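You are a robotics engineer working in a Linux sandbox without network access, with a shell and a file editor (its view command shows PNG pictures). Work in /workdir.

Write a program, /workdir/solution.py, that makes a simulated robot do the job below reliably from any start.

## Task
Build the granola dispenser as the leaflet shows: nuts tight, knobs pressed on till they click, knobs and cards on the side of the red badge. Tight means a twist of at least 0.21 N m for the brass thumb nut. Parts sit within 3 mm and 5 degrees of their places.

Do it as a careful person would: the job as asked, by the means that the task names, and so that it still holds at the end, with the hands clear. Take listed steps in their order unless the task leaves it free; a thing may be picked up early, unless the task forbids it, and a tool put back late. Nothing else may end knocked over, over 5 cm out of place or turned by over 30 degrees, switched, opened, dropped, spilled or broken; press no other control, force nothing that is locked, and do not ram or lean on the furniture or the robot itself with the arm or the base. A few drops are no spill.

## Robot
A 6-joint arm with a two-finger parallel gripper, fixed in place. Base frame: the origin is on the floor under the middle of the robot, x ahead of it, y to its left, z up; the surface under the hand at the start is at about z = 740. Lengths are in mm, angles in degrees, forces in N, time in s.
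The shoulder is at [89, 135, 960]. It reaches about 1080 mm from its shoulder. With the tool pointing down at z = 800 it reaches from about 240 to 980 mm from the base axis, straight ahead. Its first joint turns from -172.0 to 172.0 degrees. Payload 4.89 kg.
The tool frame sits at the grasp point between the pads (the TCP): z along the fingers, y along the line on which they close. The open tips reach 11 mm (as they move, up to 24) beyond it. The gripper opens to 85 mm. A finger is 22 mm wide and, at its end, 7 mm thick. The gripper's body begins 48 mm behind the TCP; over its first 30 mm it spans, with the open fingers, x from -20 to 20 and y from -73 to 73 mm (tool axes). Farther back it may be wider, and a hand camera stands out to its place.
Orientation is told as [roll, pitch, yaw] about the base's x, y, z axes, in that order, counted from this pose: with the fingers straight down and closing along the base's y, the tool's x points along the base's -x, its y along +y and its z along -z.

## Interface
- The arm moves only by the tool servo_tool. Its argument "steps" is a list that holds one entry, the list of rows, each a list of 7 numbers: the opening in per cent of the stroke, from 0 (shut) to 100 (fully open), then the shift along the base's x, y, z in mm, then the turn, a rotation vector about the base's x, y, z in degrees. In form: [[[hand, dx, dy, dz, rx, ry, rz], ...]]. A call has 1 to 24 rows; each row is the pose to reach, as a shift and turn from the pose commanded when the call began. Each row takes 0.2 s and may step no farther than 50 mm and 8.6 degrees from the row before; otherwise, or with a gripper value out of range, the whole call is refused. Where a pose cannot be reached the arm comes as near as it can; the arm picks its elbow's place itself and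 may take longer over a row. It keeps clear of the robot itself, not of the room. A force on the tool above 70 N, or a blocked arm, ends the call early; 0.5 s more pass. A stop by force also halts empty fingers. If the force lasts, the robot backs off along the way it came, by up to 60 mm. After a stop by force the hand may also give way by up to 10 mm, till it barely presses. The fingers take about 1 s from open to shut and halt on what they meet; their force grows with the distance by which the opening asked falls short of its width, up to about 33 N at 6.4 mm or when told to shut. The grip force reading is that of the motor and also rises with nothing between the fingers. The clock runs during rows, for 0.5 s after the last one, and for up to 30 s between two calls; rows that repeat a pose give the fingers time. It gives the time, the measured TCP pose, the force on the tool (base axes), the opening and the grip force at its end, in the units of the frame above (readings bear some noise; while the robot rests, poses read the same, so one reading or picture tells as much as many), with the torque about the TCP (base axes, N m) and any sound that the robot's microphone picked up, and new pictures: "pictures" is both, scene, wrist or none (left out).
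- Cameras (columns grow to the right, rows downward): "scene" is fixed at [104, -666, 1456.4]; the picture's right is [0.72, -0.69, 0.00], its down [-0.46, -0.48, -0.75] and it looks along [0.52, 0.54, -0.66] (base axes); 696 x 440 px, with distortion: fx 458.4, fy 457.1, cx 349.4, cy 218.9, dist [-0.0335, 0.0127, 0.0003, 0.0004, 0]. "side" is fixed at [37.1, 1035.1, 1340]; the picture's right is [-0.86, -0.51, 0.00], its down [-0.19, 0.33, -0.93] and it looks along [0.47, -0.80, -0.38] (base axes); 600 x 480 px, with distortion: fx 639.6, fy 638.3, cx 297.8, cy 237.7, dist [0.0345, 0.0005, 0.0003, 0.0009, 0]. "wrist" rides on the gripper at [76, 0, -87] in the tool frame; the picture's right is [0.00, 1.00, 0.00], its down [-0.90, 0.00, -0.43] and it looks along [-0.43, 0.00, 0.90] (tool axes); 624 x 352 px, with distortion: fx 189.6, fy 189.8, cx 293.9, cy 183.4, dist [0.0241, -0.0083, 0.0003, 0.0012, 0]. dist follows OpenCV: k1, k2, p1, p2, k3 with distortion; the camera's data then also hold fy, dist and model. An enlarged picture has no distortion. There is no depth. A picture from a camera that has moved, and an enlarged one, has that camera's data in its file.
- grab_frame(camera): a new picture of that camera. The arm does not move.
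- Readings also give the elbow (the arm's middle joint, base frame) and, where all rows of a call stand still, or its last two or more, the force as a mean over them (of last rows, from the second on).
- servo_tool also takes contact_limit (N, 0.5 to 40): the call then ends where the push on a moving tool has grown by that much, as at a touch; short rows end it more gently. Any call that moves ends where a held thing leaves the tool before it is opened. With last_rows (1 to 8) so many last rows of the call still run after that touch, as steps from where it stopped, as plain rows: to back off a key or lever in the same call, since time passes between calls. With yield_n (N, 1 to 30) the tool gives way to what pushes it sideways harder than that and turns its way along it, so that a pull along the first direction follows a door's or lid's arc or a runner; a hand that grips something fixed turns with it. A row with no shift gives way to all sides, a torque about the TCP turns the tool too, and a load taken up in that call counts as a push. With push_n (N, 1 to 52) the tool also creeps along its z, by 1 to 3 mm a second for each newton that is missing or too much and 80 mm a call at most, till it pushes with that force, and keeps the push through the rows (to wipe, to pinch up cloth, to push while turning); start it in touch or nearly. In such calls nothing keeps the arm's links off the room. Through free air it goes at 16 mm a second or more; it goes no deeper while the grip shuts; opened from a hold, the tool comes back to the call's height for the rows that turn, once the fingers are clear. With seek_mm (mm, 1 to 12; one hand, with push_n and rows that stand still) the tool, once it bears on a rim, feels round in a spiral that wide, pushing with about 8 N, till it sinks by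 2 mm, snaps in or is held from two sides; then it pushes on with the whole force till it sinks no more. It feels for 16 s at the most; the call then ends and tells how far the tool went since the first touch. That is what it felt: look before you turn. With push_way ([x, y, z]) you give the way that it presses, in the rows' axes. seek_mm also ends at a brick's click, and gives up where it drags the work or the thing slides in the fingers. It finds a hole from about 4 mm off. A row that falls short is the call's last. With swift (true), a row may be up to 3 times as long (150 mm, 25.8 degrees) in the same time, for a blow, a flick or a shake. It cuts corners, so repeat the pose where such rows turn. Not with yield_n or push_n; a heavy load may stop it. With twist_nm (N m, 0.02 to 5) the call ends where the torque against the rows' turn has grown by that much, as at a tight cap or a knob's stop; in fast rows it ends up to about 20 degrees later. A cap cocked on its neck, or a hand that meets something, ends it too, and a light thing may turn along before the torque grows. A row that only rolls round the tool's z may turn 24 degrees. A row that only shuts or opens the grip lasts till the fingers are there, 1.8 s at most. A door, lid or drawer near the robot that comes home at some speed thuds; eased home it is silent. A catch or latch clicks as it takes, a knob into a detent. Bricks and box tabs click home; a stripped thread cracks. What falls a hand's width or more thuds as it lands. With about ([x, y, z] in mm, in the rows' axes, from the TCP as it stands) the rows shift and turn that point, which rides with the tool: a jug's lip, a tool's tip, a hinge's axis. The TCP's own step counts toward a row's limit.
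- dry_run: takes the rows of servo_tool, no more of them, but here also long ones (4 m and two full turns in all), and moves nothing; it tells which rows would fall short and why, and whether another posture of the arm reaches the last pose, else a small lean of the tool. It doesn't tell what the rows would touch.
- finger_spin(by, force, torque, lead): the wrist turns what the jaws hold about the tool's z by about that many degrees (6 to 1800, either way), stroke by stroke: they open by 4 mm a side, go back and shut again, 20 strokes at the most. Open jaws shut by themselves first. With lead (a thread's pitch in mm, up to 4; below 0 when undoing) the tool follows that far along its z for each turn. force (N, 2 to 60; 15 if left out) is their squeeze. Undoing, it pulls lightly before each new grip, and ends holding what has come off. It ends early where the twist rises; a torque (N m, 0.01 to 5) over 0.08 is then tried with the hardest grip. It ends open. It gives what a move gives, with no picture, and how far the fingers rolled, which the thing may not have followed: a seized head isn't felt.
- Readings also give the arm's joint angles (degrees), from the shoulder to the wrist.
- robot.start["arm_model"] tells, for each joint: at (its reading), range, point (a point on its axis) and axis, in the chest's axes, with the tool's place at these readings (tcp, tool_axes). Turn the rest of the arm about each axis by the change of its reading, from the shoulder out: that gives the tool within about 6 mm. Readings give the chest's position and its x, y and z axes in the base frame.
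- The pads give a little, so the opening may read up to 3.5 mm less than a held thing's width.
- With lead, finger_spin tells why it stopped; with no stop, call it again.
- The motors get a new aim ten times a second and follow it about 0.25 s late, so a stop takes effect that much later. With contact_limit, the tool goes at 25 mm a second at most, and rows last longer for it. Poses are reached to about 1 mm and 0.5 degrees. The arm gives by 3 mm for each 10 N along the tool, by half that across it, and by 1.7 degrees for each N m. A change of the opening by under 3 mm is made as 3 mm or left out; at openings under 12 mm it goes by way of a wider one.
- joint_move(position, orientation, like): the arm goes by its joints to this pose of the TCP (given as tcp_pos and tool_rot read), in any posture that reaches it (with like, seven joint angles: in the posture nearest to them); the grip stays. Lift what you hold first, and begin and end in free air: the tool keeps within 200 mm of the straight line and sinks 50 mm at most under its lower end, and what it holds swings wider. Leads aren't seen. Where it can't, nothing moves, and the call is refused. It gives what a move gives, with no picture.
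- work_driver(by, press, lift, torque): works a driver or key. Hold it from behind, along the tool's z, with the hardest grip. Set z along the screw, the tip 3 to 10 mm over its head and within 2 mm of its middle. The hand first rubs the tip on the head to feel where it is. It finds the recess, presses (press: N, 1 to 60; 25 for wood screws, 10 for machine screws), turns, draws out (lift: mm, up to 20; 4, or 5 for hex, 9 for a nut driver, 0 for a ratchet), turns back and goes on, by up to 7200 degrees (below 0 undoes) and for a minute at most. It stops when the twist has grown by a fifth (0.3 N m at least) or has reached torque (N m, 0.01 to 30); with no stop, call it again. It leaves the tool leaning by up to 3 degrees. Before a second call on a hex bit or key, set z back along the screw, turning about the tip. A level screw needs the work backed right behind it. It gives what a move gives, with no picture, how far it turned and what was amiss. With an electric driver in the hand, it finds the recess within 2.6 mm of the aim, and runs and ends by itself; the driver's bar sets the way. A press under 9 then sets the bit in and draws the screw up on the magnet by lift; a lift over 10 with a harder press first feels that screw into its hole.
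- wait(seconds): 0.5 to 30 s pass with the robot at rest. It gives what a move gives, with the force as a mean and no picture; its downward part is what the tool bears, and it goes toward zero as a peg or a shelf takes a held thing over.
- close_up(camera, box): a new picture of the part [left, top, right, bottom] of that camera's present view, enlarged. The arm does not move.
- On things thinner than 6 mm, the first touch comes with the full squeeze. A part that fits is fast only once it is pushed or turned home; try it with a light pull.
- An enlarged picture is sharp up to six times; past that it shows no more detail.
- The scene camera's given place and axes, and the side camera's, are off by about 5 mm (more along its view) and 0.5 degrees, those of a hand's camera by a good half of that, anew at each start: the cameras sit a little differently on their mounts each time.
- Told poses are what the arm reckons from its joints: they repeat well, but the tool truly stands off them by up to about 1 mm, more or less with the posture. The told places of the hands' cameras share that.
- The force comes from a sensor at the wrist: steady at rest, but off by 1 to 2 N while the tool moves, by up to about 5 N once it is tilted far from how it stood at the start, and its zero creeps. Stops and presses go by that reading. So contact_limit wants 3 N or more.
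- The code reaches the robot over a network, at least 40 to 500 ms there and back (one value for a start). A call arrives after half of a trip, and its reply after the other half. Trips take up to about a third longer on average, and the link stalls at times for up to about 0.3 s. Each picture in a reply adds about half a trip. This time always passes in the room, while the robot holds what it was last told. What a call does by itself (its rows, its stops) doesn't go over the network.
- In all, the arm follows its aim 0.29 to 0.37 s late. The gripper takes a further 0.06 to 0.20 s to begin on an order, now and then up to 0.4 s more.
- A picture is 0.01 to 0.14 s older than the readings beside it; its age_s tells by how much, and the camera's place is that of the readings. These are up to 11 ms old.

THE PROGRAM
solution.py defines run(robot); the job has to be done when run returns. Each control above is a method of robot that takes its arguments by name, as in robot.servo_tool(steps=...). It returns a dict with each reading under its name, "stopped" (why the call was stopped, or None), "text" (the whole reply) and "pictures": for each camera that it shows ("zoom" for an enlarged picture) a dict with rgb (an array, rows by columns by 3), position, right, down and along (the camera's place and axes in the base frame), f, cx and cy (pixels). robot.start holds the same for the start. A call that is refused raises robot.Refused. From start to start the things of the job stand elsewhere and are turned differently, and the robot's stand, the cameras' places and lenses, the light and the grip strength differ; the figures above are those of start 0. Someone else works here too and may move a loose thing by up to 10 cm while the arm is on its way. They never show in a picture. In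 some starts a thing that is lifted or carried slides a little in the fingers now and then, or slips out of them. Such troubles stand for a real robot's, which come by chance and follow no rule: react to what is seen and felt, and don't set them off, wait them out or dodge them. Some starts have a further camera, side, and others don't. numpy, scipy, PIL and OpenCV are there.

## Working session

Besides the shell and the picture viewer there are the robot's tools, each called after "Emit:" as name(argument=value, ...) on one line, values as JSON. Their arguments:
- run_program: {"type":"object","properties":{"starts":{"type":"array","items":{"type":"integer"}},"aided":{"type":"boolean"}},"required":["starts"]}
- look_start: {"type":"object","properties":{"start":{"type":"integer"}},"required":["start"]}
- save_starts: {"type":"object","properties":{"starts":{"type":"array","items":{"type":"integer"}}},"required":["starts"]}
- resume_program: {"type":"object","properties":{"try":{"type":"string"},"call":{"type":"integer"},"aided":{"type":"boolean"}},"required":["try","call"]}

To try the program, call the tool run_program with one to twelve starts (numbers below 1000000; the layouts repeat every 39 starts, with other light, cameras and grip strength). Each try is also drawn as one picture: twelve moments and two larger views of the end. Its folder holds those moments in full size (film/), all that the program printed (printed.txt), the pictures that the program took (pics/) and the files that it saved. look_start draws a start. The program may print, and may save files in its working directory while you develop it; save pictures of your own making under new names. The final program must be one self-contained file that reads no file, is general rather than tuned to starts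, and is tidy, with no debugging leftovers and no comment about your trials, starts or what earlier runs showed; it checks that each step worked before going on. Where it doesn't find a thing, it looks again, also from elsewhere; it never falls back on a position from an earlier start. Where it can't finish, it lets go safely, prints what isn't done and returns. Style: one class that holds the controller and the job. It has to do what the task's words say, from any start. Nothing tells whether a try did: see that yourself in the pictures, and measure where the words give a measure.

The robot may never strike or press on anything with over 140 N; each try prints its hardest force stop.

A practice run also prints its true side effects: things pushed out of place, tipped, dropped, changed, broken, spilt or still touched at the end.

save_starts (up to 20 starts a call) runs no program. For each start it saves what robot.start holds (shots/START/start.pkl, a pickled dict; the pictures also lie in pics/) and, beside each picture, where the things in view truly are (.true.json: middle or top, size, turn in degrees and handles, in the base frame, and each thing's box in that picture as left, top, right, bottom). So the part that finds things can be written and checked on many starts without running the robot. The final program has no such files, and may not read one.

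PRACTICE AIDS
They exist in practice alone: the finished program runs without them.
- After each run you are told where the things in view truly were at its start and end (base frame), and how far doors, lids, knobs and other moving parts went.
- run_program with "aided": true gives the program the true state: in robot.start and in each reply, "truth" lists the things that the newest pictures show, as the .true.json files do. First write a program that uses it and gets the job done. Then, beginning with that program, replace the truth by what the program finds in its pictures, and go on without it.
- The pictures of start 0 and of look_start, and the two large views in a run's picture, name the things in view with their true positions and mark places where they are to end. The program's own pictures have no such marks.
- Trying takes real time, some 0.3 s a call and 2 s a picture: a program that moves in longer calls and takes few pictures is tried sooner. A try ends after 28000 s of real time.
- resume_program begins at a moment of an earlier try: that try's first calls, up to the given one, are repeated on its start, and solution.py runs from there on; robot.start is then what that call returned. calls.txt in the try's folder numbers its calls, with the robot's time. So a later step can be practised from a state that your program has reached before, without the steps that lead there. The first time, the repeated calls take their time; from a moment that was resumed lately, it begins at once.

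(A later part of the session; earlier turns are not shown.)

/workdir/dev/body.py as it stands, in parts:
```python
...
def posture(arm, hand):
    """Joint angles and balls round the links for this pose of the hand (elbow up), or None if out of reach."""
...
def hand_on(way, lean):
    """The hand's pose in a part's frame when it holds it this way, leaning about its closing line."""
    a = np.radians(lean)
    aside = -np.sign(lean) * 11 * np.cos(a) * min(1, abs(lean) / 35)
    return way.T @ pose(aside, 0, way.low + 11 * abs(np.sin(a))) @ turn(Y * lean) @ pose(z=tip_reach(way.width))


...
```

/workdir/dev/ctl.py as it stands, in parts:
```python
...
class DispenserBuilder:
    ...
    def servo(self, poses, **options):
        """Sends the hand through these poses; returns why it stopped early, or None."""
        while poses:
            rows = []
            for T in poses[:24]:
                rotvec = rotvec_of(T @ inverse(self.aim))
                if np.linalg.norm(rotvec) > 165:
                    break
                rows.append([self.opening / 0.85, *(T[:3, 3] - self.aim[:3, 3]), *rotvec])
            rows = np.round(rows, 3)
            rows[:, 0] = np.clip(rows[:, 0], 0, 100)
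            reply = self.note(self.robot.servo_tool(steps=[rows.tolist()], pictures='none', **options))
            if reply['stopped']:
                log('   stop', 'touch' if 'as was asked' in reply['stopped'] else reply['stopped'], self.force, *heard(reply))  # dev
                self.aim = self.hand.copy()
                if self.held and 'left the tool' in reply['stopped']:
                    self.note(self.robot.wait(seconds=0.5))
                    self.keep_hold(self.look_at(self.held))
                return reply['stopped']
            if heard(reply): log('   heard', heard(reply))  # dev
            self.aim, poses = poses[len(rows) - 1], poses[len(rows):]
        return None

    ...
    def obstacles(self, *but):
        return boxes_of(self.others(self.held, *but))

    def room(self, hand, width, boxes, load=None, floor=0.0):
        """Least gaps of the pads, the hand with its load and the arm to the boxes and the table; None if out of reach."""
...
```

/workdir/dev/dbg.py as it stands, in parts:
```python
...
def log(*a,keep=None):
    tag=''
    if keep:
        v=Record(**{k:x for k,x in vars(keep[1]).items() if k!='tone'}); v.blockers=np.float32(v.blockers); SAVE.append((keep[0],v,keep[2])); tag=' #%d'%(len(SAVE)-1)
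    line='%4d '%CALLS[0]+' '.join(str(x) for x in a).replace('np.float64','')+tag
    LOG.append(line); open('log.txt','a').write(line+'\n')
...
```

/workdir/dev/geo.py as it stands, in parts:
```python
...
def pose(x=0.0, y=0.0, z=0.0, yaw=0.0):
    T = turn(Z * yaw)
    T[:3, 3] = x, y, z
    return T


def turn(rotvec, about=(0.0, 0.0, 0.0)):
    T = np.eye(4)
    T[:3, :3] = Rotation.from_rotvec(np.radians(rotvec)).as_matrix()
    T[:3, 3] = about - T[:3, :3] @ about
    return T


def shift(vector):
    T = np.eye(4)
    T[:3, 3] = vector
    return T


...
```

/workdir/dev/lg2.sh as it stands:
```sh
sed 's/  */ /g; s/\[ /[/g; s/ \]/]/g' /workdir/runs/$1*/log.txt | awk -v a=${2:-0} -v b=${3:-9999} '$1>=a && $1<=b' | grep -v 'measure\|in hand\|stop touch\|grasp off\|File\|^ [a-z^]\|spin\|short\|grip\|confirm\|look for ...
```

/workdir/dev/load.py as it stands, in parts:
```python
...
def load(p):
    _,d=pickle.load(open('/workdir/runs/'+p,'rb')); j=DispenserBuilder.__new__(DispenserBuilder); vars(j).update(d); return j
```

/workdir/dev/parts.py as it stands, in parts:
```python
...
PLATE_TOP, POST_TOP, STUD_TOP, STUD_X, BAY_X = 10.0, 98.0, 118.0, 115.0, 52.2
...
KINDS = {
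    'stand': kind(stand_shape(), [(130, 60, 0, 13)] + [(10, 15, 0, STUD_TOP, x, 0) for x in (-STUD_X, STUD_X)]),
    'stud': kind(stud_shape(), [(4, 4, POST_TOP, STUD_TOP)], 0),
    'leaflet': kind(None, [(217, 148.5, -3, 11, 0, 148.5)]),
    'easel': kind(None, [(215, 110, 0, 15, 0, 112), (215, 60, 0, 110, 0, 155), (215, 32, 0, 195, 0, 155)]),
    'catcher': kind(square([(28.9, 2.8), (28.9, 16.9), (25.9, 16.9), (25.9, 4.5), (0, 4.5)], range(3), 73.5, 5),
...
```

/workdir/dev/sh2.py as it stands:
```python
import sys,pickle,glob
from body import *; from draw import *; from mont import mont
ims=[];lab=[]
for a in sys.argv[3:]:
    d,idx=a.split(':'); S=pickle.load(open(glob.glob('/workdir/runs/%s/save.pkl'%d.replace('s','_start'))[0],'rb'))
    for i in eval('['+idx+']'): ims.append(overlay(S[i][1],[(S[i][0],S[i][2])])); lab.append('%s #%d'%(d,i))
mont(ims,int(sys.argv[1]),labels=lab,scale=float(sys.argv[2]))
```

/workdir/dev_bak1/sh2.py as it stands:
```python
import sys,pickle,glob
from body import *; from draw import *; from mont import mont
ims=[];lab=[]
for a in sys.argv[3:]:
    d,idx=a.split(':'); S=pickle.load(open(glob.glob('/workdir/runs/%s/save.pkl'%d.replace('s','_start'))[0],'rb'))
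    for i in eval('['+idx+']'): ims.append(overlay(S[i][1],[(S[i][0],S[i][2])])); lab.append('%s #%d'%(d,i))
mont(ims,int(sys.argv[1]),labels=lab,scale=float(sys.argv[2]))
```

```bash
cd /workdir; python3 dev/an.py 044 900; ls runs/044_start20/film | head -20; python3 - <<'E'
from PIL import Image
import glob
ims=[Image.open(sorted(glob.glob('/workdir/runs/044_start%d/film/*'%s))[0]) for s in (20,21,23,26)]
print([i.size for i in ims])
w,h=ims[0].size
M=Image.new('RGB',(2*w,2*h))
for k,i in enumerate(ims): M.paste(i,(k%2*w,k//2*h))
M.save('/tmp/a.png')
E
```

```text
044_start20 calls 250 Not done: catcher, bridge, left nut, rig | missing ['nut', 'seal', 'holder']; neighbour hopper 0.26; s30@129 hopper(794,-437,800)t135 0.20/0.07/-2.7#0; s280@129 hopper(799,-424,797)t134 0.23/0.20/-3.2; s130@129 hopper(720,-383,809)t86 0.15/0.75/-19.4; s2000@176 hopper(704,-622,791)t0 0.43/0.36/18.4; s30@185 hopper(704,-623,792)t0 0.46/0.46/32.5#1; s280@185 nut(807,-491,749)t158 0.38/0.32/1.4; s30@194 nut(800,-475,755)t86 0.30/0.24/0.2#2; s2000@241 nut(814,65,748)t21 0.47/0.52/2.3; s30@250 nut(816,65,747)t3 0.75/0.80/12.6#3
044_start21 calls 347 Not done: catcher, bridge, left nut, rig | missing ['nut', 'holder']; s280@122 nut(556,-164,748)t1 0.69/0.96/6.4; s30@130 nut(556,-164,748)t2 0.73/0.91/12.3#0; s280@142 holder(902,-636,769)t5 0.48/1.00/5.8; s30@149 holder(903,-640,768)t11 0.15/0.99/-4.0#1; s30@158 holder(438,-173,774)t3 0.20/0.41/-5.7#2; s130@158 holder(668,-350,899)t6 0.29/0.95/-2.6; s2000@205 holder(782,-868,769)t5 0.42/0.27/4.1; s30@210 holder(762,-877,762)t1 0.28/0.22/-0.3#3; s280@222 holder(755,-430,764)t1 0.26/1.00/-0.8; s130@222 holder(648,-367,810)t6 0.21/0.93/-2.5; s2000@269 holder(779,-868,769)t2 0.40/0.20/3.1; s30@274 holder(794,-877,768)t5 0.32/0.19/0.2#4; s280@286 holder(415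,-433,785)t4 0.32/0.64/0.6; s30@295 holder(418,-431,786)t6 0.09/0.75/-11.4#5; s130@295 holder(545,-482,831)t9 0.26/0.99/-3.9; s2000@342 holder(778,-866,769)t1 0.41/0.20/3.4; s30@347 holder(795,-877,766)t4 0.35/0.20/0.7#6
044_start22 calls 658 The dispenser is built. | chute-1@169 chute 0.19#41; 
   chute-1@171 chute could not be picked up; s280@183 chute(598,265,758)t1 0.69/0.97/32.0; s30@191 chute(599,265,758)t0 0.82/0.99/48.7#42; seal-1@396 housing 0.49#141; seal1@449 seal 0.41#164; 
   seal1@449 seal is not seen in its place; s30@469 seal(794,-151,921)t7 0.84/0.96/10.4#165; seal1@475 housing 0.33#166; @475 take seal 7>0 t0 c1; seal1 probes3
044_start23 calls 159 Not done: left nut, right nut, left chut | bridge0 probes4; @125 take nut 0>0 t0 c4; @144 take nut 0>0 t0 c4
044_start24 calls 138 Not done: bridge, left nut, right nut, l | 
   bridge0@109 bridge slipped out of the fingers; s280@129 bridge(672,-48,753)t12 0.58/0.81/26.6; s30@138 bridge(673,-48,753)t13 0.73/0.80/44.6#17
044_start25 calls 1264 The dispenser is built. | 
   catcher0@85 catcher slipped out of the fingers; s30@105 catcher(746,-51,761)t2 0.66/0.99/21.7#8; chute-1@184 chute 0.12#39; 
   chute-1@186 chute could not be picked up; s280@198 chute(711,120,757)t0 0.63/1.00/30.7; s30@206 chute(711,120,758)t0 0.83/0.98/47.5#40; @229 take chute 30>30 t0 c8; @249 take chute 0>0 t0 c2; housing-1@284 hand 0.41#79; 
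   housing-1@363 housing does not go in; 
   housing-1@467 housing does not go in; housing-1@488 chute 0.49#127; 
   housing-1@571 housing does not go in; housing-1@646 chute 0.49#162; 
   housing-1@671 housing does not go in; housing-1@692 chute 0.48#175; housing-1@719 chute 0.49#180; 
   housing-1@771 housing does not go in; housing-1 probes110; housing1@814 hand 0.38#206; housing1@814 hand 0.40#207; wheel1@930 hand 0.44#253; 
   wheel1@955 wheel does not go in; wheel1 probes24; @997 take knob 30>60 t90 c22; seal-1@1053 housing 0.48#319; s
044_start26 calls 300 Not done: right housing, left wheel, rig | 
   bridge0@108 bridge slipped out of the fingers; s280@120 bridge(674,-159,744)t0 0.68/0.88/48.7; s30@128 bridge(674,-159,744)t0 0.78/0.87/60.4#17; bridge0@137 bridge 0.07#21; 
   bridge0@139 bridge could not be picked up; s280@151 bridge(582,-139,744)t1 0.65/0.80/43.1; s30@159 bridge(582,-139,744)t0 0.78/0.88/61.0#22
044_start27 calls 398 Not done: right seal, left hopper, right | seal-1@376 housing 0.49#134
044_start28 calls 725 The dispenser is built. | 
   bridge0@107 bridge slipped out of the fingers; s280@119 bridge(627,-98,745)t0 0.61/0.86/42.0; s30@127 bridge(627,-98,746)t0 0.76/0.85/61.6#17; bridge0 probes4; nut1@199 hand 0.32#42; @232 take chute 45>45 t0 c27; seal1@448 housing 0.49#147; seal1 probes4; 
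   hopper-1@495 hopper slipped out of the fingers; s280@507 hopper(807,75,798)t55 0.36/0.94/9.6; s30@516 hopper(807,74,797)t54 0.45/0.56/28.3#161; @516 take hopper 0>54 t0 c7; hopper-1@531 hand 0.43#166; hopper-1@531 hand 0.44#167; hopper-1@531 hand 0.44#168; hopper-1@531 hand 0.43#170; hopper-1@531 hand 0.44#171; @536 take hopper 0>0 t0 c2; 
   hopper1@566 hopper could not be picked up; s280@578 hopper(893,-300,794)t0 0.40/0.83/19.2; s30@586 hopper(892,-301,793)t0 0.55/0.87/55.6#184; hopper1@601 hand 0.30#189; hopper1@601 hand 0.36#190
00_0s.png
01_23s.png
02_46s.png
03_92s.png
04_118s.png
05_151s.png
06_204s.png
07_290s.png
08_397s.png
09_554s.png
10_686s.png
11_813s.png
[(640, 400), (640, 400), (640, 400), (640, 400)]
```

View /workdir/runs/044_start20/film.png

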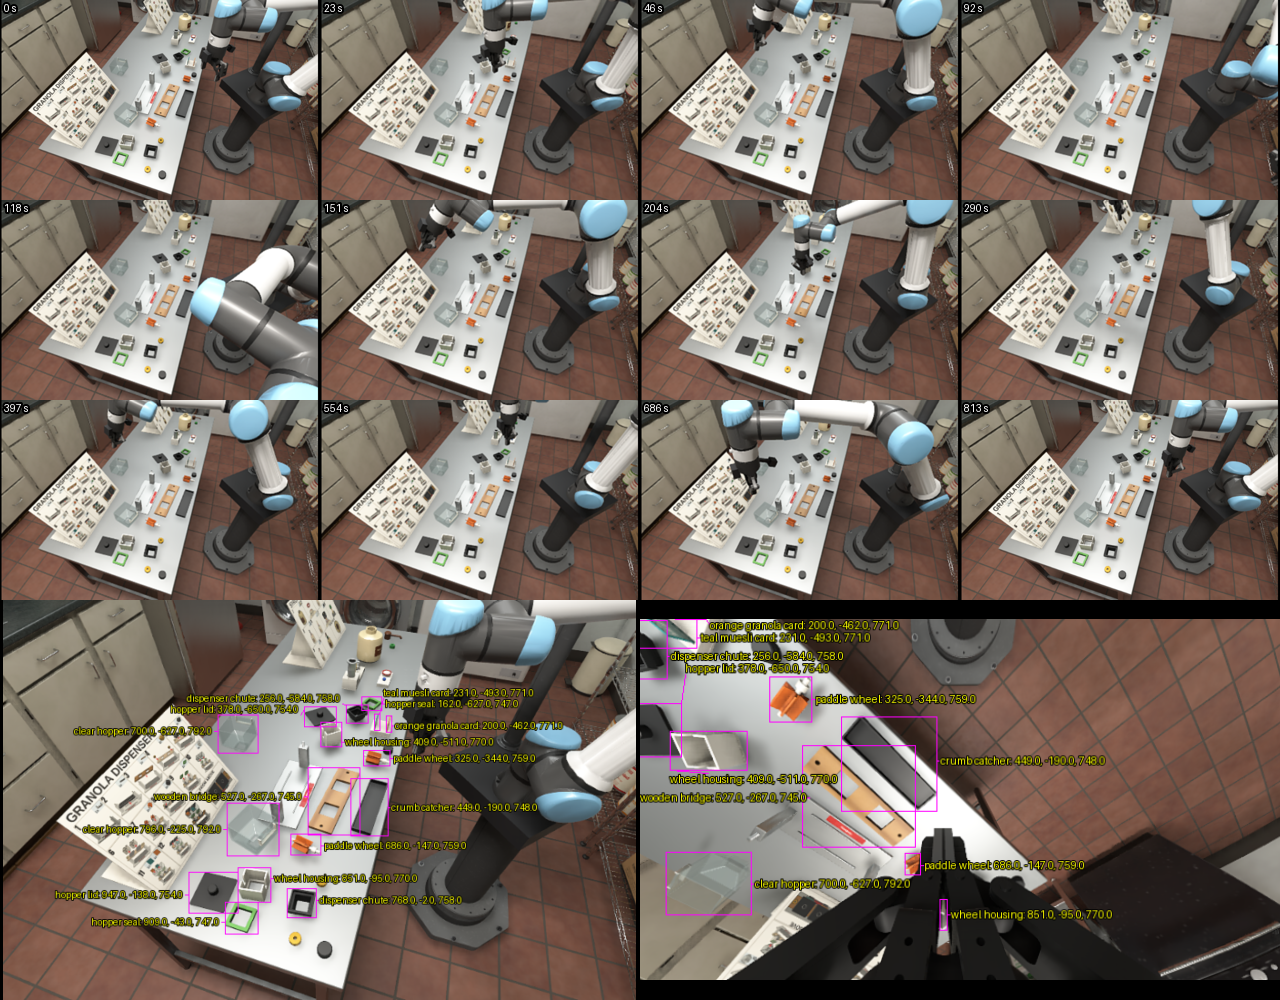

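```bash
cd /workdir; sed -n '/^def lean_and_yaw/,$p' dev/body.py; sh dev/lg2.sh 044_start23 | cut -c1-420 | tail -12; grep found runs/044_start23/log.txt | sed 's/np.float64//g; s/\.0//g'| cut -c1-900; cat dev/load.py
```

```text
def lean_and_yaw(T):
    """The orientation as a turn about the vertical followed by a lean."""
    axis = np.cross(Z, T[:3, 2])
    lean = unit(axis) * np.degrees(np.arctan2(np.linalg.norm(axis), T[2, 2]))
    return lean, yaw_of(turn(-lean) @ T)


def coordinates(T):
    """A pose as six numbers that can be blended: place, lean about x and y, yaw."""
    lean, yaw = lean_and_yaw(T)
    return np.r_[T[:3, 3], lean[:2], yaw]


def pose_at(c):
    return shift(c[:3]) @ turn(np.r_[c[3:5], 0]) @ pose(yaw=c[5])


def eased(a, b, step):
    """Coordinates from a to b, gathering speed and losing it again, at most about step mm apart."""
    size = max(np.linalg.norm(b[:3] - a[:3]) / step, (np.linalg.norm(b[3:5] - a[3:5]) + abs(b[5] - a[5])) / 7)
    count = max(1, int(np.ceil(size + min(2, 1.5 * size))))
    speed = np.minimum(np.minimum(np.arange(count), np.arange(count)[::-1]) + 1, 3)
    return [a + (b - a) * share for share in np.cumsum(speed) / speed.sum()]


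def hand_on(way, lean):
    """The hand's pose in a part's frame when it holds it this way, leaning about its closing line."""
    a = np.radians(lean)
    aside = -np.sign(lean) * 11 * np.cos(a) * min(1, abs(lean) / 35)
    return way.T @ pose(aside, 0, way.low + 11 * abs(np.sin(a))) @ turn(Y * lean) @ pose(z=tip_reach(way.width))


def hold_of(part, way, grasp, come, cost, hover=None):
    """A hold that the hand comes to from the direction come: it looks from hover mm off, and is clear of the part at near."""
    pads = apply(part.T @ grasp, hand_balls(way.width)[:24, :3])
    near = (points_of(part) @ come).max() - (pads @ come).min() + 8
    return Record(way=way, grasp=grasp, come=come, near=near, hover=hover or near + 50, cost=way.cost + cost)


def standing_holds(part, leans):
    """The holds on a standing part, the first of these leans being the best."""
    return [hold_of(part, way, hand_on(way, lean), Z, min(0.4 * abs(lean - leans[0]), 20), max(60, 125 - way.low))
            for lean in leans for way in KINDS[part.kind].grips]


def fingers_fit(name, way, grasp):
    """Whether the hand can come straight to this hold and shut without meeting the rest of the part."""
    x, y, z = apply(inverse(grasp), surface_of(name)).T
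    behind = z + tip_reach(way.width) + 2
    fingers = (abs(x) < 15) & (abs(y) > way.width / 2 + 1.5) & (abs(y) < way.opening / 2 + 10 + 0.6 * behind) & (behind > 0)
    return not (fingers | (abs(x) < 24) & (z > 40)).any()


def lying_holds(part):
    """The holds on a part however it lies; the fingers close along a more or less level line."""
    holds = []
    for way in KINDS[part.kind].pinches:
        x, y, z = (part.T @ way.T)[2, :3]
        for lean, inset, aside in itertools.product(range(-60, 61, 15), (10, 4, 0.5), (0, -way.aside, way.aside)):
            grasp = way.T @ turn(Y * (np.degrees(np.arctan2(x, z)) + lean)) @ pose(aside, 0, tip_reach(way.width) - inset)
            if abs(y) < 0.5 and fingers_fit(part.kind, way, grasp):
                cost = 25 * abs(y) + abs(lean) / 10 + (10 - inset) / 2 + abs(aside) / 3
                holds.append(hold_of(part, way, grasp, (part.T @ grasp)[:3, 2], cost))
    return holds


def seats(part, home, grasp):
    """The poses that are as good as home for the part when it is held so, each with a cost."""
    if part.kind == 'knob':
        upright = max(range(0, 360, 2), key=lambda yaw: (home @ pose(yaw=yaw) @ grasp)[2, 2])
        return [(home @ pose(yaw=upright + yaw), 0) for yaw in (0, 20, -20, 40, -40)]
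    period = 180 if part.kind == 'card' and part.slot is None else KINDS[part.kind].period or 30
    return [(home @ pose(yaw=yaw), 0) for yaw in range(0, 360, period)]


def parkings(part, places, hold):
    """The poses in which this hold can set the part down on these places, each with a cost.

    A knob is best laid on its side, as it goes on level; all else is best upright."""
    for cost, tilt in sorted((abs(abs(tilt) - 90 * (part.kind == 'knob')) / 2, tilt) for tilt in range(-150, 181, 30)):
        lie = laid(KINDS[part.kind].shape, tilt, -90 - yaw_of(hold.way.T))
        hand = lie @ hold.grasp
        if hand[2, 2] > 0.45 and apply(hand, hand_balls(hold.way.width)[:24, :3])[:, 2].min() > 0.6:
            for (rank, place), yaw in itertools.product(enumerate(places), range(0, 360, 45)):
                yield pose(*place, yaw) @ lie, cost + rank


def settle_in(part, home):
    """Notes that the part is built in, where a wheel may turn on its axle and a hopper may rock on its seal."""
    part.T, part.built = home, True
    part.shape = {'wheel': wheel_shape(whole=False), 'hopper': rim_shape()}.get(part.kind, part.shape)


def in_place(part, home):
    """Whether the part is in that pose, or in one that is as good."""
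    off, period = inverse(home) @ part.T, KINDS[part.kind].period
    turned = abs(wrap(yaw_of(off), 180 if part.kind == 'card' else period)) if period else 0
    return np.linalg.norm(middle_of(part.shape, off) - middle_of(part.shape)) < 2.5 and max(tilt_of(off), turned) < 3.5
 46 leaflet 1 [1085. 225. 740.]
 46 found [('seal', (778.0), (379.0), 10), ('bridge', (815.0), (-20.0), 87), ('catcher', (713.0), (-28.0), 92), ('seal',
 63 calibration [810 -15.63 739.4] [2.21 -3.95 -0.53] r[0.14 -0.03 0.69] [0.91 0.89 0.87 0.82 0.86 0.89 0.86]
 67 TAKE catcher [707 -22.72 739.4] lean 0 -> 0 to tilt 0 [943.98 -2.01] cost 7.1 width 58
 94 TAKE bridge [810 -15.63 739.4] lean 0 -> 0 to tilt 0 [945.11 -0.01] cost 5.2 width 72
 125 TAKE nut [775 254.02 739.4] lean 0 -> 0 to tilt 0 [747.5 40.] cost 3.9 PARK width 28
 144 TAKE nut [697 127.6 739.4] lean 0 -> 0 to tilt 0 [747.5 -67.5] cost 4.2 PARK width 28
  46 found [('seal', (778), (379), 10), ('bridge', (815), (-20), 87), ('catcher', (713), (-28), 92), ('seal', (866), (-450), 29), ('stand', (950), (-5), -90), ('holder', (753), (-336), -84), ('lid', (1019), (338), 2), ('wheel', (749), (-235), -81), ('knob', (704), (396), 0), ('wheel', (745), (185), -94), ('lid', (1045), (-419), 32), ('chute', (952), (442), 25), ('housing', (686), (-464), 92), ('housing', (873), (186), 120), ('knob', (810), (-543), 0), ('nut', (702), (123), 0), ('chute', (1082), (-299), 87), ('nut', (781), (250), 0), ('hopper', (1001), (210), 22), ('hopper', (902), (-240), -109), ('easel', (1085), (225), -88), ('leaflet', (1097), (225), -88), ('stranger', (796), (-778), 0), ('stranger', (914), (-748), 83), ('stranger', (1099), (-772), 90)] []
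import sys,time; sys.path.insert(0,'/workdir')
import solution
from solution import *
def load(p):
    _,d=pickle.load(open('/workdir/runs/'+p,'rb')); j=DispenserBuilder.__new__(DispenserBuilder); vars(j).update(d); return j
```

```bash
cd /workdir/dev; cat > r1.py <<'E'
from load import *
j=load('044_start23/ck_nut-1.pkl'); a=j.arm
print({k:np.round(v,1).tolist() for k,v in vars(a).items()})
for z in (770,800,880,910,950,1000,1050,1100):
    print(z,[max([x for x in range(700,1300,2) if posture(a,pose(x,0,z)@turn(-Y*l)@pose(yaw=90))] or [0]) for l in (0,5,10,15,30,45,60,75)])
for side in (-1,1):
    home=j.built['stud',side].T@pose(z=STUD_TOP-2.4); g=hand_on(KINDS['nut'].grips[0],0)
    for dz in (0,32,70):
        H=shift(Z*dz)@home@g
        rs=[j.room(H@pose(yaw=y),40,j.obstacles()) for y in range(0,360,60)]
        print(side,H[:3,3],[r and np.round(r).tolist() for r in rs])
E
python3 r1.py
```

```text
{'root': [60.2, 0.0, 960.1], 'upper': 425.0, 'fore': 392.0, 'aside': 133.8, 'fore_aside': 7.0, 'wrist': 100.0, 'hand': 242.0, 'limits': [[-170.0, 170.0], [-95.0, 112.0], [2.0, 164.0], [-66.0, 273.0], [-170.0, 170.0], [-175.0, 175.0]]}
770 [980, 1000, 1020, 1040, 1088, 1118, 1126, 1110]
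800 [976, 998, 1020, 1038, 1088, 1122, 1132, 1118]
880 [964, 988, 1010, 1030, 1086, 1124, 1140, 1134]
910 [958, 982, 1004, 1024, 1082, 1122, 1142, 1138]
950 [948, 970, 994, 1016, 1076, 1118, 1142, 1140]
1000 [930, 956, 978, 1002, 1064, 1112, 1138, 1142]
1050 [910, 936, 960, 984, 1050, 1102, 1132, 1140]
1100 [886, 912, 938, 962, 1032, 1088, 1122, 1134]
-1 [944.69 114.56 884.88] [[6.0, 18.0, 139.0], [6.0, 17.0, 139.0], [6.0, 17.0, 139.0], [6.0, 18.0, 139.0], [6.0, 17.0, 139.0], [6.0, 17.0, 139.0]]
-1 [944.69 114.56 916.88] [[37.0, 48.0, 171.0], [37.0, 48.0, 171.0], [37.0, 48.0, 171.0], [37.0, 48.0, 171.0], [37.0, 48.0, 171.0], [37.0, 48.0, 171.0]]
-1 [944.69 114.56 954.88] [None, None, None, None, None, None]
1 [ 945.79 -115.68  884.88] [[6.0, 18.0, 139.0], [6.0, 17.0, 139.0], [6.0, 17.0, 139.0], [6.0, 18.0, 139.0], [6.0, 17.0, 139.0], [6.0, 17.0, 139.0]]
1 [ 945.79 -115.68  916.88] [[37.0, 48.0, 171.0], [37.0, 48.0, 171.0], [37.0, 48.0, 171.0], [37.0, 48.0, 171.0], [37.0, 48.0, 171.0], [37.0, 48.0, 171.0]]
1 [ 945.79 -115.68  954.88] [None, None, None, None, None, None]
```

```bash
cd /workdir/dev; cat > r2.py <<'E'
from load import *
j=load('044_start23/ck_nut-1.pkl'); a=j.arm
for z in (770,810):
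  for phi in (-60,-45,-30,-15,0,15,30,45,60):
    print(z,phi,[max([x for x in range(900,1200,2) if any(posture(a,pose(x,0,z,phi)@turn(-Y*l)@pose(yaw=y)) for y in (0,180))] or [0]) for l in (25,35,45,55,65,75)])
E
python3 r2.py; cat feas.py | head -30; python3 - <<'E'
import glob,json,numpy as np,re
out=[]
for f in glob.glob('/workdir/runs/0[34]*_start*/log.txt'):
    s=int(f.split('start')[1].split('/')[0])%39
    for l in open(f):
        if ' found ' in l:
            for k,x,y in re.findall(r"\('(\w+)', \((-?[\d.]+)\), \((-?[\d.]+)\)",l):
                if k not in('stranger','easel','leaflet'): out.append((s,k,round(60+np.hypot(float(x)-60,float(y)),-1)))
best={}
for s,k,r in out:
    if r>=1040: best.setdefault(s,set()).add((k,int(r)))
for s in sorted(best): print(s,sorted(best[s]))
E
```

```text
770 -60 [1024, 1036, 1042, 1040, 1028, 1000]
770 -45 [1044, 1062, 1072, 1072, 1060, 1036]
770 -30 [1060, 1082, 1096, 1100, 1092, 1074]
770 -15 [1070, 1096, 1112, 1118, 1114, 1100]
770 0 [1074, 1100, 1118, 1126, 1124, 1110]
770 15 [1072, 1098, 1116, 1122, 1120, 1104]
770 30 [1062, 1086, 1102, 1108, 1102, 1082]
770 45 [1048, 1068, 1082, 1086, 1080, 1056]
770 60 [1026, 1040, 1052, 1056, 0, 0]
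810 -60 [1024, 1036, 1044, 1044, 1034, 1008]
810 -45 [1044, 1062, 1074, 1076, 1068, 1048]
810 -30 [1060, 1084, 1098, 1104, 1100, 1084]
810 -15 [1070, 1096, 1116, 1124, 1122, 1110]
810 0 [1074, 1102, 1122, 1132, 1132, 1120]
810 15 [1070, 1100, 1118, 1128, 1126, 1114]
810 30 [1062, 1088, 1106, 1114, 1110, 1092]
810 45 [1046, 1068, 1084, 1092, 1086, 1066]
810 60 [1026, 1040, 1052, 1060, 0, 0]
import sys,time; sys.path.insert(0,'/workdir')
from solution import *
W=pickle.load(open('/workdir/dev/world.pkl','rb'))
def one(s):
    things,top=W[s]
    st=pickle.load(open(f'/workdir/shots/{s}/start.pkl','rb'))
    j=DispenserBuilder(Record(start=st)); j.top=np.pad(top,((20,0),(0,0)))
    j.things=[thing_of(t.kind,t.T,**({'boxes':t.boxes} if t.kind=='stranger' else {})) for t in things]+[thing_of('card',np.eye(4),slot=sl,side=sd) for sl,sd in zip(SLOTS,(-1,1))]; j.sort_cards()
    for L in j.all('leaflet'): j.things.append(thing_of('easel',L.T)); L.T=L.T@pose(0,12,4)@turn(X*60)
    S,=j.all('stand'); j.built['stand',0]=S; out=[]; t0=time.time(); j.reply['t']=0
    def take(part,pl):
        j.plan=pl; j.cur=part
        r1=j.route(j.aim,shift(pl.come*pl.hover)@part.T@pl.grasp,pl.way.opening); j.held=part
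        over=shift((pl.goal[:3,2] if part.kind=='knob' else Z)*(KINDS[part.kind].depth+30))@pl.goal@pl.grasp
        r2=j.route(shift(Z*42)@part.T@pl.grasp,over,pl.way.width,moved_balls(inverse(pl.grasp),part_balls(part.kind))); j.held=None; j.aim=shift(Z*70)@pl.goal@pl.grasp; part.slot=None
        if pl.total>15+5*(part.kind=='knob') or r1 is None or r2 is None: out.append('%s:%.0f/%.0f%s%s'%(part.kind,tilt_of(part.T@pl.grasp),pl.total,'!1'*(r1 is None),'!2'*(r2 is None)))
    def put(goal): out.append('PARK %s(%d,%d)w%d'%(j.cur.kind,*j.cur.T[:2,3],j.plan.way.width)); j.cur.T=goal; j.cur.parked=True
    def locate(yaw):
        for sd in (-1,1): j.built['stud',sd]=thing_of('stud',S.T@pose(sd*STUD_X))
    j.take,j.put_down,j.locate_stand=take,put,locate
    j.seat=j.screw_on=j.press_on=j.travel=j.line=j.measure=j.look_at=lambda *a:True
    for name,side,on,place in STEPS:
        try:
            for _ in range(4):
                if (name,side) not in j.built: j.step(name,side,on,place)
            if (name,side) not in j.built: out.append('FAIL '+name); break
        except Trouble as e: out.append('FAIL '+str(e)); break
    return '%d %.0fs %s'%(s,time.time()-t0,' '.join(out))
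from multiprocessing import Pool
with Pool(2) as p:
1 [('chute', 1060), ('lid', 1040)]
2 [('lid', 1080)]
3 [('lid', 1040)]
4 [('seal', 1040)]
7 [('housing', 1080), ('housing', 1090)]
8 [('lid', 1060)]
10 [('lid', 1080)]
15 [('hopper', 1060), ('lid', 1080)]
16 [('lid', 1110), ('lid', 1130), ('seal', 1060), ('seal', 1070)]
23 [('chute', 1060), ('chute', 1120), ('lid', 1080), ('lid', 1130)]
24 [('lid', 1060)]
26 [('hopper', 1090), ('housing', 1120)]
27 [('seal', 1100)]
28 [('knob', 1060)]
```

```bash
cd /workdir; for s in 24 26 28; do grep -A12 -m1 'TAKE bridge' runs/044_start$s/log.txt | grep 'grip\|grasp off\|stop\|hand' | cut -c1-140| sed 's/  */ /g'; awk '$1>=103 && $1<=109' runs/044_start$s/trace.txt | grep -B3 'left the' | sed 's/  */ /g; s/servo_tool//' | cut -c1-210; done; grep -h 'TROUBLE.*slipped' runs/03[4-9]*/log.txt runs/04*/log.txt | awk '{print $4}' | sort | uniq -c | tr '\n' ' '
```

```text
 102 grip 72.1 36.7 [0. 0.1 0.2]
 103 grasp off plan [ 0.19 -0.54 -0.35] r[-0.09 0.02 -0.01]
 103 in hand [0.03 0. 0.01] r[0. 0.11 0.01] 0.84 #16
 106 stop stopped in row 12: the held thing left the tool; the commanded pose is now the measured one [-0.2 0. 0. ] heard: thud
104  {'contact_limit': 15} 6x[ 0. 0. 0. 12. 0. 0. 0.] -> [622.2, -43.9, 769.3] [0.0, 0.0, -86.9] F[0.2, 0.0, -1.5] M[-0.01, 0.02, -0.02] w72.1 []
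105  {} 6x[ 0. 0. 0. 30. 0. 0. 0.] -> [622.2, -43.7, 799.2] [0.0, 0.0, -86.9] F[0.1, -0.2, -1.3] M[0.02, 0.0, -0.03] w72.1 []
106  {} 14x[ 0. 122.16 -6.13 105.69 0.02 0.09 -3.39] -> [730.3, -49.1, 904.5] [-0.1, -0.2, -90.1] F[-0.2, 0.0, 0.0] M[-0.01, -0.05, -0.02] w0.0 stopped in row 12: the held thing left the tool; the commanded pos
 102 grip 72.0 28.1 [ 0.3 -0.3 0.3]
 103 grasp off plan [ 0.17 -0.21 0.05] r[-0.07 -0.17 -0.15]
 103 in hand [-0.07 -0. 0.17] r[-0. -0.12 0. ] 0.85 #16
 105 stop stopped in row 6: the held thing left the tool; the commanded pose is now the measured one [-0.3 0. -0.6]
104  {'contact_limit': 15} 6x[ 0. 0. 0. 12. 0. 0. 0.] -> [676.7, -158.7, 768.1] [-0.1, 0.0, -86.6] F[0.1, -0.2, -1.5] M[0.03, 0.0, -0.01] w72.0 []
105  {} 6x[ 0. 0. 0. 30. 0. 0. 0.] -> [676.7, -158.6, 798.3] [-0.1, 0.0, -86.6] F[-0.3, 0.0, -0.6] M[0.01, -0.05, -0.02] w57.6 stopped in row 6: the held thing left the tool; the commanded pose is now the measu
 101 grip 72.5 41.7 [ 0.6 -0.5 -0.2]
 102 grasp off plan [0.11 0.79 0.45] r[-0.05 -0.27 -0.06]
 102 in hand [-0.02 0. 0.12] r[ 0. 0.03 -0. ] 0.86 #16
 104 stop stopped in row 6: the held thing left the tool; the commanded pose is now the measured one [-0.1 -0.2 -0.3]
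103  {'contact_limit': 15} 6x[ 0. 0. 0. 12. 0. 0. 0.] -> [628.5, -98.3, 770.5] [0.1, -0.2, -90.4] F[0.2, -0.2, -1.0] M[0.01, 0.05, -0.01] w72.5 []
104  {} 6x[ 0. 0. 0. 30. 0. 0. 0.] -> [628.6, -98.3, 799.9] [0.2, -0.2, -90.4] F[-0.1, -0.2, -0.3] M[0.01, 0.0, -0.03] w58.0 stopped in row 6: the held thing left the tool; the commanded pose is now the measure
      3 bridge       1 card       1 catcher       5 chute       3 hopper       2 knob       4 lid       1 nut       4 seal 
```

```bash
cd /workdir; awk '$1>=66 && $1<=330' runs/044_start25/log.txt | grep -v 'stop touch\|spin\|checkpoint' | sed 's/  */ /g; s/\[ /[/g; s/ \]/]/g' | awk '/short/{n++; if(n>3)next} /TAKE/{n=0} {print}' | grep -v 'grasp off\|measure nut\|grip' | cut -c1-120 | sed -n '1,22p;48,100p'
```

```text
 67 measure stud moved [-0.49 -1.17 0.] r[0. 0. 0.] 0.72 #1
 67 studs apart 229.7651687140149
 67 TAKE catcher [514.43 -95.96 739.45] r[0. 0. 85.61] lean 0 -> 0 to tilt 0 [745.85 -51.25] cost 5.7 width 58 t 132.2
 69 measure catcher moved [0.79 0.01 0.] r[0. 0. -0.01] 0.91 #2
 72 measure catcher moved [-0.18 0.12 0.] r[0. 0. -0.02] 0.92 #3
 76 measure catcher moved [-0. -0.26 0.] r[0. 0. 0.04] 0.89 #4
 76 in hand [-0. -0. 0.26] r[-0. 0.29 -0.] 0.92 #5
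 80 in hand [-0. 0.02 0.] r[-0. 0. 0.01] 0.86 #6
 80 in hand [0. 0.02 -0.15] r[-0. 0.08 0.01] 0.85 #7
 82 stop stopped in row 5: the held thing left the tool; the commanded pose is now the measured one [0.6 -0.6 0.8] heard
 85 TROUBLE the catcher slipped out of the fingers
 85 look for catcher [745.64 -51.07 878.97] r[-0.07 -0.19 89.57]
 105 sighting catcher 30 range(5, 33, 4) [745.69 -51.1 760.83] tilt 2 share 0.66 colour 0.99 merit 21.7
 105 sighting catcher 30 range(5, 33, 4) [722.76 -41.61 864.7] tilt 85 share 0.53 colour 0.41 merit 6.5
 105 sighting catcher 30 range(5, 33, 4) [743.75 -58.64 856.21] tilt 106 share 0.23 colour 0.80 merit -3.4
 105 confirm catcher 4 [745.43 -51.09 750.98] r[1.2 1.19 89.53] #8
 107 measure stud moved [-0.32 -0.1 0.] r[0. 0. 0.] 0.7 #9
 109 measure stud moved [-0.13 -0.13 0.] r[0. 0. 0.] 0.73 #10
 109 studs apart 230.18920792032017
 109 TAKE bridge [624.89 -32.16 739.45] r[0. 0. 87.8] lean 0 -> 0 to tilt 0 [745.37 -50.88] cost 5.1 width 72 t 207.2
 111 measure bridge moved [0.08 0.3 0.] r[0. 0. -0.01] 0.82 #11
 114 measure bridge moved [-0.21 -0.18 0.] r[0. 0. -0.03] 0.85 #12
 181 measure chute moved [0.2 0.62 0.] r[0. 0. -0.18] 0.91 #38
 184 measure chute moved [0.27 1.86 0.] r[0. 0. 4.25] 0.12 #39
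 186 TROUBLE the chute could not be picked up
 186 look for chute [651.6 151.7 739.45] r[0. 0. 5.37]
 198 sighting chute 280 range(0, 16, 4) [711.3 119.61 757.48] tilt 0 share 0.63 colour 1.00 merit 30.7
 198 sighting chute 280 range(0, 16, 4) [440.58 35.32 768.86] tilt 99 share 0.61 colour 0.30 merit 11.4
 198 sighting chute 280 range(0, 16, 4) [716.38 69.55 757.4] tilt 2 share 0.39 colour 0.60 merit 3.6
 206 sighting chute 30 range(0, 28, 4) [711.39 119.98 757.55] tilt 0 share 0.83 colour 0.98 merit 47.5
 206 sighting chute 30 range(0, 28, 4) [716.49 85.08 765.21] tilt 109 share 0.26 colour 0.62 merit -1.0
 206 sighting chute 30 range(0, 28, 4) [735.88 119.03 768.15] tilt 91 share 0.26 colour 0.53 merit -1.3
 206 confirm chute 4 [711.43 119.99 739.39] r[0.06 -0.05 -84.07] #40
 206 TAKE chute [753.84 -236.35 739.45] r[0. 0. -0.49] lean 25 -> 25 to tilt 0 [744.78 1.6] cost 14.9 width 58 t 714.4
 209 measure chute moved [0.05 0.29 0.] r[0. 0. -0.11] 0.89 #41
 212 measure chute moved [0.27 -0.13 0.] r[0. 0. 0.02] 0.91 #42
 216 measure chute moved [0.66 0.09 0.] r[0. 0. 0.08] 0.9 #43
 216 in hand [0.01 -0. -0.13] r[0. -0.08 -0.] 0.9 #44
 220 in hand [-0. -0.14 0.] r[0. 0. 0.02] 0.72 #45
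 220 in hand [0.01 -0.15 -0.2] r[-0. 0.14 0.03] 0.73 #46
 220 in hand [0.04 -0. -0.22] r[-0. 0.21 -0.] 0.71 #47
 220 in hand [-0.02 -0.15 0.03] r[-0. -0.04 0.04] 0.73 #48
 220 in hand [-0. -0. -0.27] r[-0. 0. -0.05] 0.71 #49
 220 in hand [0.02 -0.15 0.07] r[0. 0.14 0.08] 0.73 #50
 220 measure bridge moved [-0.35 0.17 0.] r[0. 0. -0.05] 0.77 #51
 223 in hand [-0. 0.02 0.] r[0. -0. 0.02] 0.87 #52
 223 in hand [-0. 0.02 0.01] r[0. -0.02 0.02] 0.87 #53
 225 short [-0.09 -0.39 0.47] [-0. 0.5 0.1]
 229 measure chute moved [0.28 -0.11 0.] r[0. 0. 0.06] 0.88 #54
 229 TAKE chute [711.43 119.99 739.45] r[0. 0. -84.07] lean 30 -> 30 to tilt 0 [570. -37.5] cost 8.3 PARK width 58 t 762
 232 measure chute moved [-0.28 0.4 0.] r[0. 0. -0.01] 0.74 #55
 235 measure chute moved [0.06 0.19 0.] r[0. 0. -0.04] 0.73 #56
 239 measure chute moved [0.12 -0.04 0.] r[0. 0. -0.03] 0.7 #57
 239 in hand [-0.89 0.01 0.32] r[0. 0.19 -0.06] 0.73 #58
 244 in hand [-0. 0.03 0.] r[-0. -0. -0.] 0.77 #59
 244 in hand [-0.16 0.03 0.04] r[-0. 0.03 -0.01] 0.78 #60
 249 TAKE chute [570.36 -37.74 739.45] r[-0. -0. -134.77] lean 0 -> 0 to tilt 0 [744.84 -102.44] cost 1.9 PARK width 58 
 251 measure chute moved [0.13 0.75 0.] r[0. 0. 0.13] 0.89 #61
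 254 measure chute moved [-0.13 -0.04 0.] r[0. 0. -0.04] 0.82 #62
 258 measure chute moved [-0.39 -0.08 0.] r[0. 0. 0.32] 0.81 #63
 258 in hand [-0.24 0. 0.35] r[-0. 0.1 -0.01] 0.83 #64
 262 in hand [-0. -0.12 0.] r[-0. 0. -0.03] 0.68 #65
 262 in hand [0.24 -0.11 -0.33] r[-0. 0.18 -0.07] 0.69 #66
 262 in hand [0.28 0. -0.36] r[-0. 0.17 -0.] 0.68 #67
 262 in hand [-0.01 -0.11 0.01] r[-0. 0.01 -0.05] 0.69 #68
 262 in hand [0.23 0. -0.39] r[-0. -0. 0.01] 0.68 #69
 262 in hand [0.01 -0.11 0.06] r[-0. 0.17 -0.08] 0.69 #70
 262 measure bridge moved [-2.47 6.85 0.] r[0. 0. -3.35] 0.81 #71
 265 in hand [0. -0. 0.] r[0. 0. -0.01] 0.86 #72
 265 in hand [0.03 -0.01 -0.01] r[-0. -0.02 -0.] 0.86 #73
 267 short [-0.07 -0.13 0.2] [-1.01 0.14 0.1]
 271 measure chute moved [0.32 0.18 0.] r[0. 0. 0.05] 0.87 #74
 271 TAKE housing [676.58 236.51 739.45] r[0. 0. 72.95] lean 0 -> 0 to tilt 0 [744.89 1.68] cost 0.7 width 57.4 t 852.1
 273 measure housing moved [1.12 -0.05 0.] r[0. 0. -0.07] 0.82 #75
 276 measure housing moved [-0.33 -0.02 0.] r[0. 0. -0.03] 0.82 #76
```

```bash
cd /workdir; awk '$1>=226 && $1<=262' runs/044_start25/trace.txt | sed 's/  */ /g; s/servo_tool//; s/M\[[^]]*\]//; s/\[ /[/g; s/contact_limit/cl/' | cut -c1-150; cd dev; python3 sh2.py 3 0.65 044s25:51,54,55,57,59,71
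```

```text
226  {} 1x[84.71 0. 0. 0. 0. 0. 0. ] -> [744.7, 0.3, 872.9] [0.0, 25.0, -89.9] F[1.4, -1.0, -0.1]  w72.0 []
227  {'cl': 6} 12x[84.71 0. 0. 25. 0. 0. 0. ] -> [744.8, 0.3, 898.0] [0.1, 25.0, -89.9] F[1.4, -0.7, -0.8]  w72.0 []
228  {} 5x[84.71 0. 0. 45. 0. 0. 0. ] -> [744.7, 0.5, 942.5] [0.0, 25.0, -89.9] F[0.8, -0.7, 0.0]  w72.0 []
230  {} 24x[84.71 -81.97 114.37 -89.05 -41.3 -45.69 87.6 ] -> [662.8, 114.8, 853.5] [0.0, -29.9, 5.9] F[1.9, -1.2, 2.2]  w72.0 []
231  {} 1x[84.71 0. 0. 0. 0. 0. 0. ] -> [662.7, 114.8, 853.7] [0.0, -29.9, 5.9] F[2.0, -1.5, 2.7]  w72.0 []
233  {} 2x[84.71 0.38 0.35 -0.01 0. -0.03 -0.01] -> [662.7, 114.8, 853.7] [0.0, -29.9, 5.9] F[2.0, -1.4, 2.5]  w72.0 []
234  {'cl': 5} 24x[84.71 24.96 2.69 -43.31 0. -0.03 0. ] -> [688.2, 117.4, 810.5] [0.0, -29.9, 5.9] F[1.8, -1.3, 2.4]  w72.0 []
236  {} 2x[84.71 0.2 -0.03 0. -0. -0. -0.04] -> [688.1, 117.4, 810.4] [0.0, -29.9, 5.9] F[1.8, -1.0, 2.6]  w72.0 []
237  {'cl': 5} 19x[84.71 19.15 2.09 -33.33 0. -0.03 -0.01] -> [707.6, 119.3, 776.9] [0.0, -29.9, 5.9] F[1.2, -1.0, 2.7]  w72.0 []
238  {} 1x[0. 0. 0. 0. 0. 0. 0.] -> [707.4, 119.4, 776.9] [0.0, -29.9, 5.9] F[1.1, -1.3, 2.7]  w58.0 []
240  {'cl': 15} 6x[0. 0. 0. 12. 0. 0. 0.] -> [707.4, 119.5, 788.8] [0.0, -29.9, 5.9] F[1.6, -1.2, 2.2]  w58.0 []
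241  {} 6x[0. 0. 0. 30. -0. 0. 0.] -> [706.8, 120.1, 818.9] [0.2, -30.0, 5.4] F[-1.7, -2.1, 0.1]  w58.0 []
242  {} 24x[0. -140.03 -154.9 12.34 -0.09 -0.08 -50.66] -> [567.1, -34.9, 831.1] [0.1, -30.3, -44.7] F[1.1, -1.4, 2.1]  w58.0 []
243  {} 2x[0. 0. 0. -9.79 0. 0. 0. ] -> [566.8, -35.0, 821.3] [0.1, -30.2, -44.7] F[1.0, -0.5, 2.7]  w58.0 []
245  {} 2x[0. 0.08 -0.01 -4.93 -0. 0.03 -0.06] -> [567.7, -35.3, 816.6] [0.1, -30.2, -44.7] F[1.2, -1.2, 2.4]  w58.0 []
246  {'cl': 3} 23x[0. -0.14 0.07 -46.01 -0. 0.03 -0.06] -> [567.4, -35.3, 777.4] [0.1, -30.2, -44.7] F[1.2, -0.5, 2.9]  w58.0 stopped in row 22: the f
247  {} 1x[84.71 0. 0. 0. 0. 0. 0. ] -> [567.4, -35.3, 777.4] [0.1, -30.2, -44.7] F[0.4, -1.0, 2.9]  w72.0 []
248  {'cl': 6} 12x[84.71 0. 0. 25. -0. 0. 0. ] -> [567.6, -35.4, 802.5] [0.1, -30.2, -44.7] F[1.4, -0.5, 2.5]  w72.0 []
249  {} 5x[84.71 0. 0. 45. 0. 0. 0. ] -> [567.4, -35.2, 846.9] [0.1, -30.2, -44.7] F[1.5, -0.6, 2.4]  w72.0 []
250  {} 12x[84.71 3.14 -2.65 36.65 21.22 21.39 0.06] -> [570.5, -37.8, 883.6] [0.1, 0.0, -44.6] F[0.4, -0.1, 0.4]  w72.0 []
252  {} 2x[84.71 0.41 -0.6 0.08 -0.02 0.02 0.09] -> [570.5, -37.8, 883.6] [0.1, 0.0, -44.6] F[0.5, 0.0, 0.7]  w72.0 []
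253  {'cl': 5} 24x[84.71 0.08 -0.14 -80.62 -0.02 0.02 -0.01] -> [571.0, -38.3, 803.3] [0.1, 0.0, -44.6] F[0.7, -0.6, 0.6]  w72.0 []
255  {} 2x[84.71 0.06 0.12 0. 0. 0. -0.04] -> [571.1, -38.3, 803.4] [0.1, 0.0, -44.6] F[0.5, -0.5, 0.5]  w72.0 []
256  {'cl': 5} 9x[84.71 -0.06 0.01 -19.84 -0.02 0.02 -0.02] -> [571.1, -38.3, 783.6] [0.1, 0.0, -44.6] F[0.6, -0.2, 0.8]  w72.0 []
257  {} 1x[0. 0. 0. 0. 0. 0. 0.] -> [571.0, -38.3, 783.7] [0.1, 0.0, -44.6] F[0.4, -0.3, 0.7]  w58.0 []
259  {'cl': 15} 6x[0. 0. 0. 12. 0. 0. 0.] -> [571.0, -38.2, 795.5] [0.1, 0.0, -44.6] F[0.4, -0.4, -0.2]  w58.0 []
260  {} 6x[0. 0. 0. 30. 0. 0. 0.] -> [571.0, -38.1, 825.4] [0.1, 0.0, -44.6] F[1.1, -0.4, -0.9]  w58.0 []
261  {} 18x[0. 173.37 -109.44 96.28 -0.01 -0.13 -45.64] -> [744.6, -147.3, 921.7] [0.3, -0.1, -90.2] F[0.5, -1.0, 0.5]  w58.0 []
```

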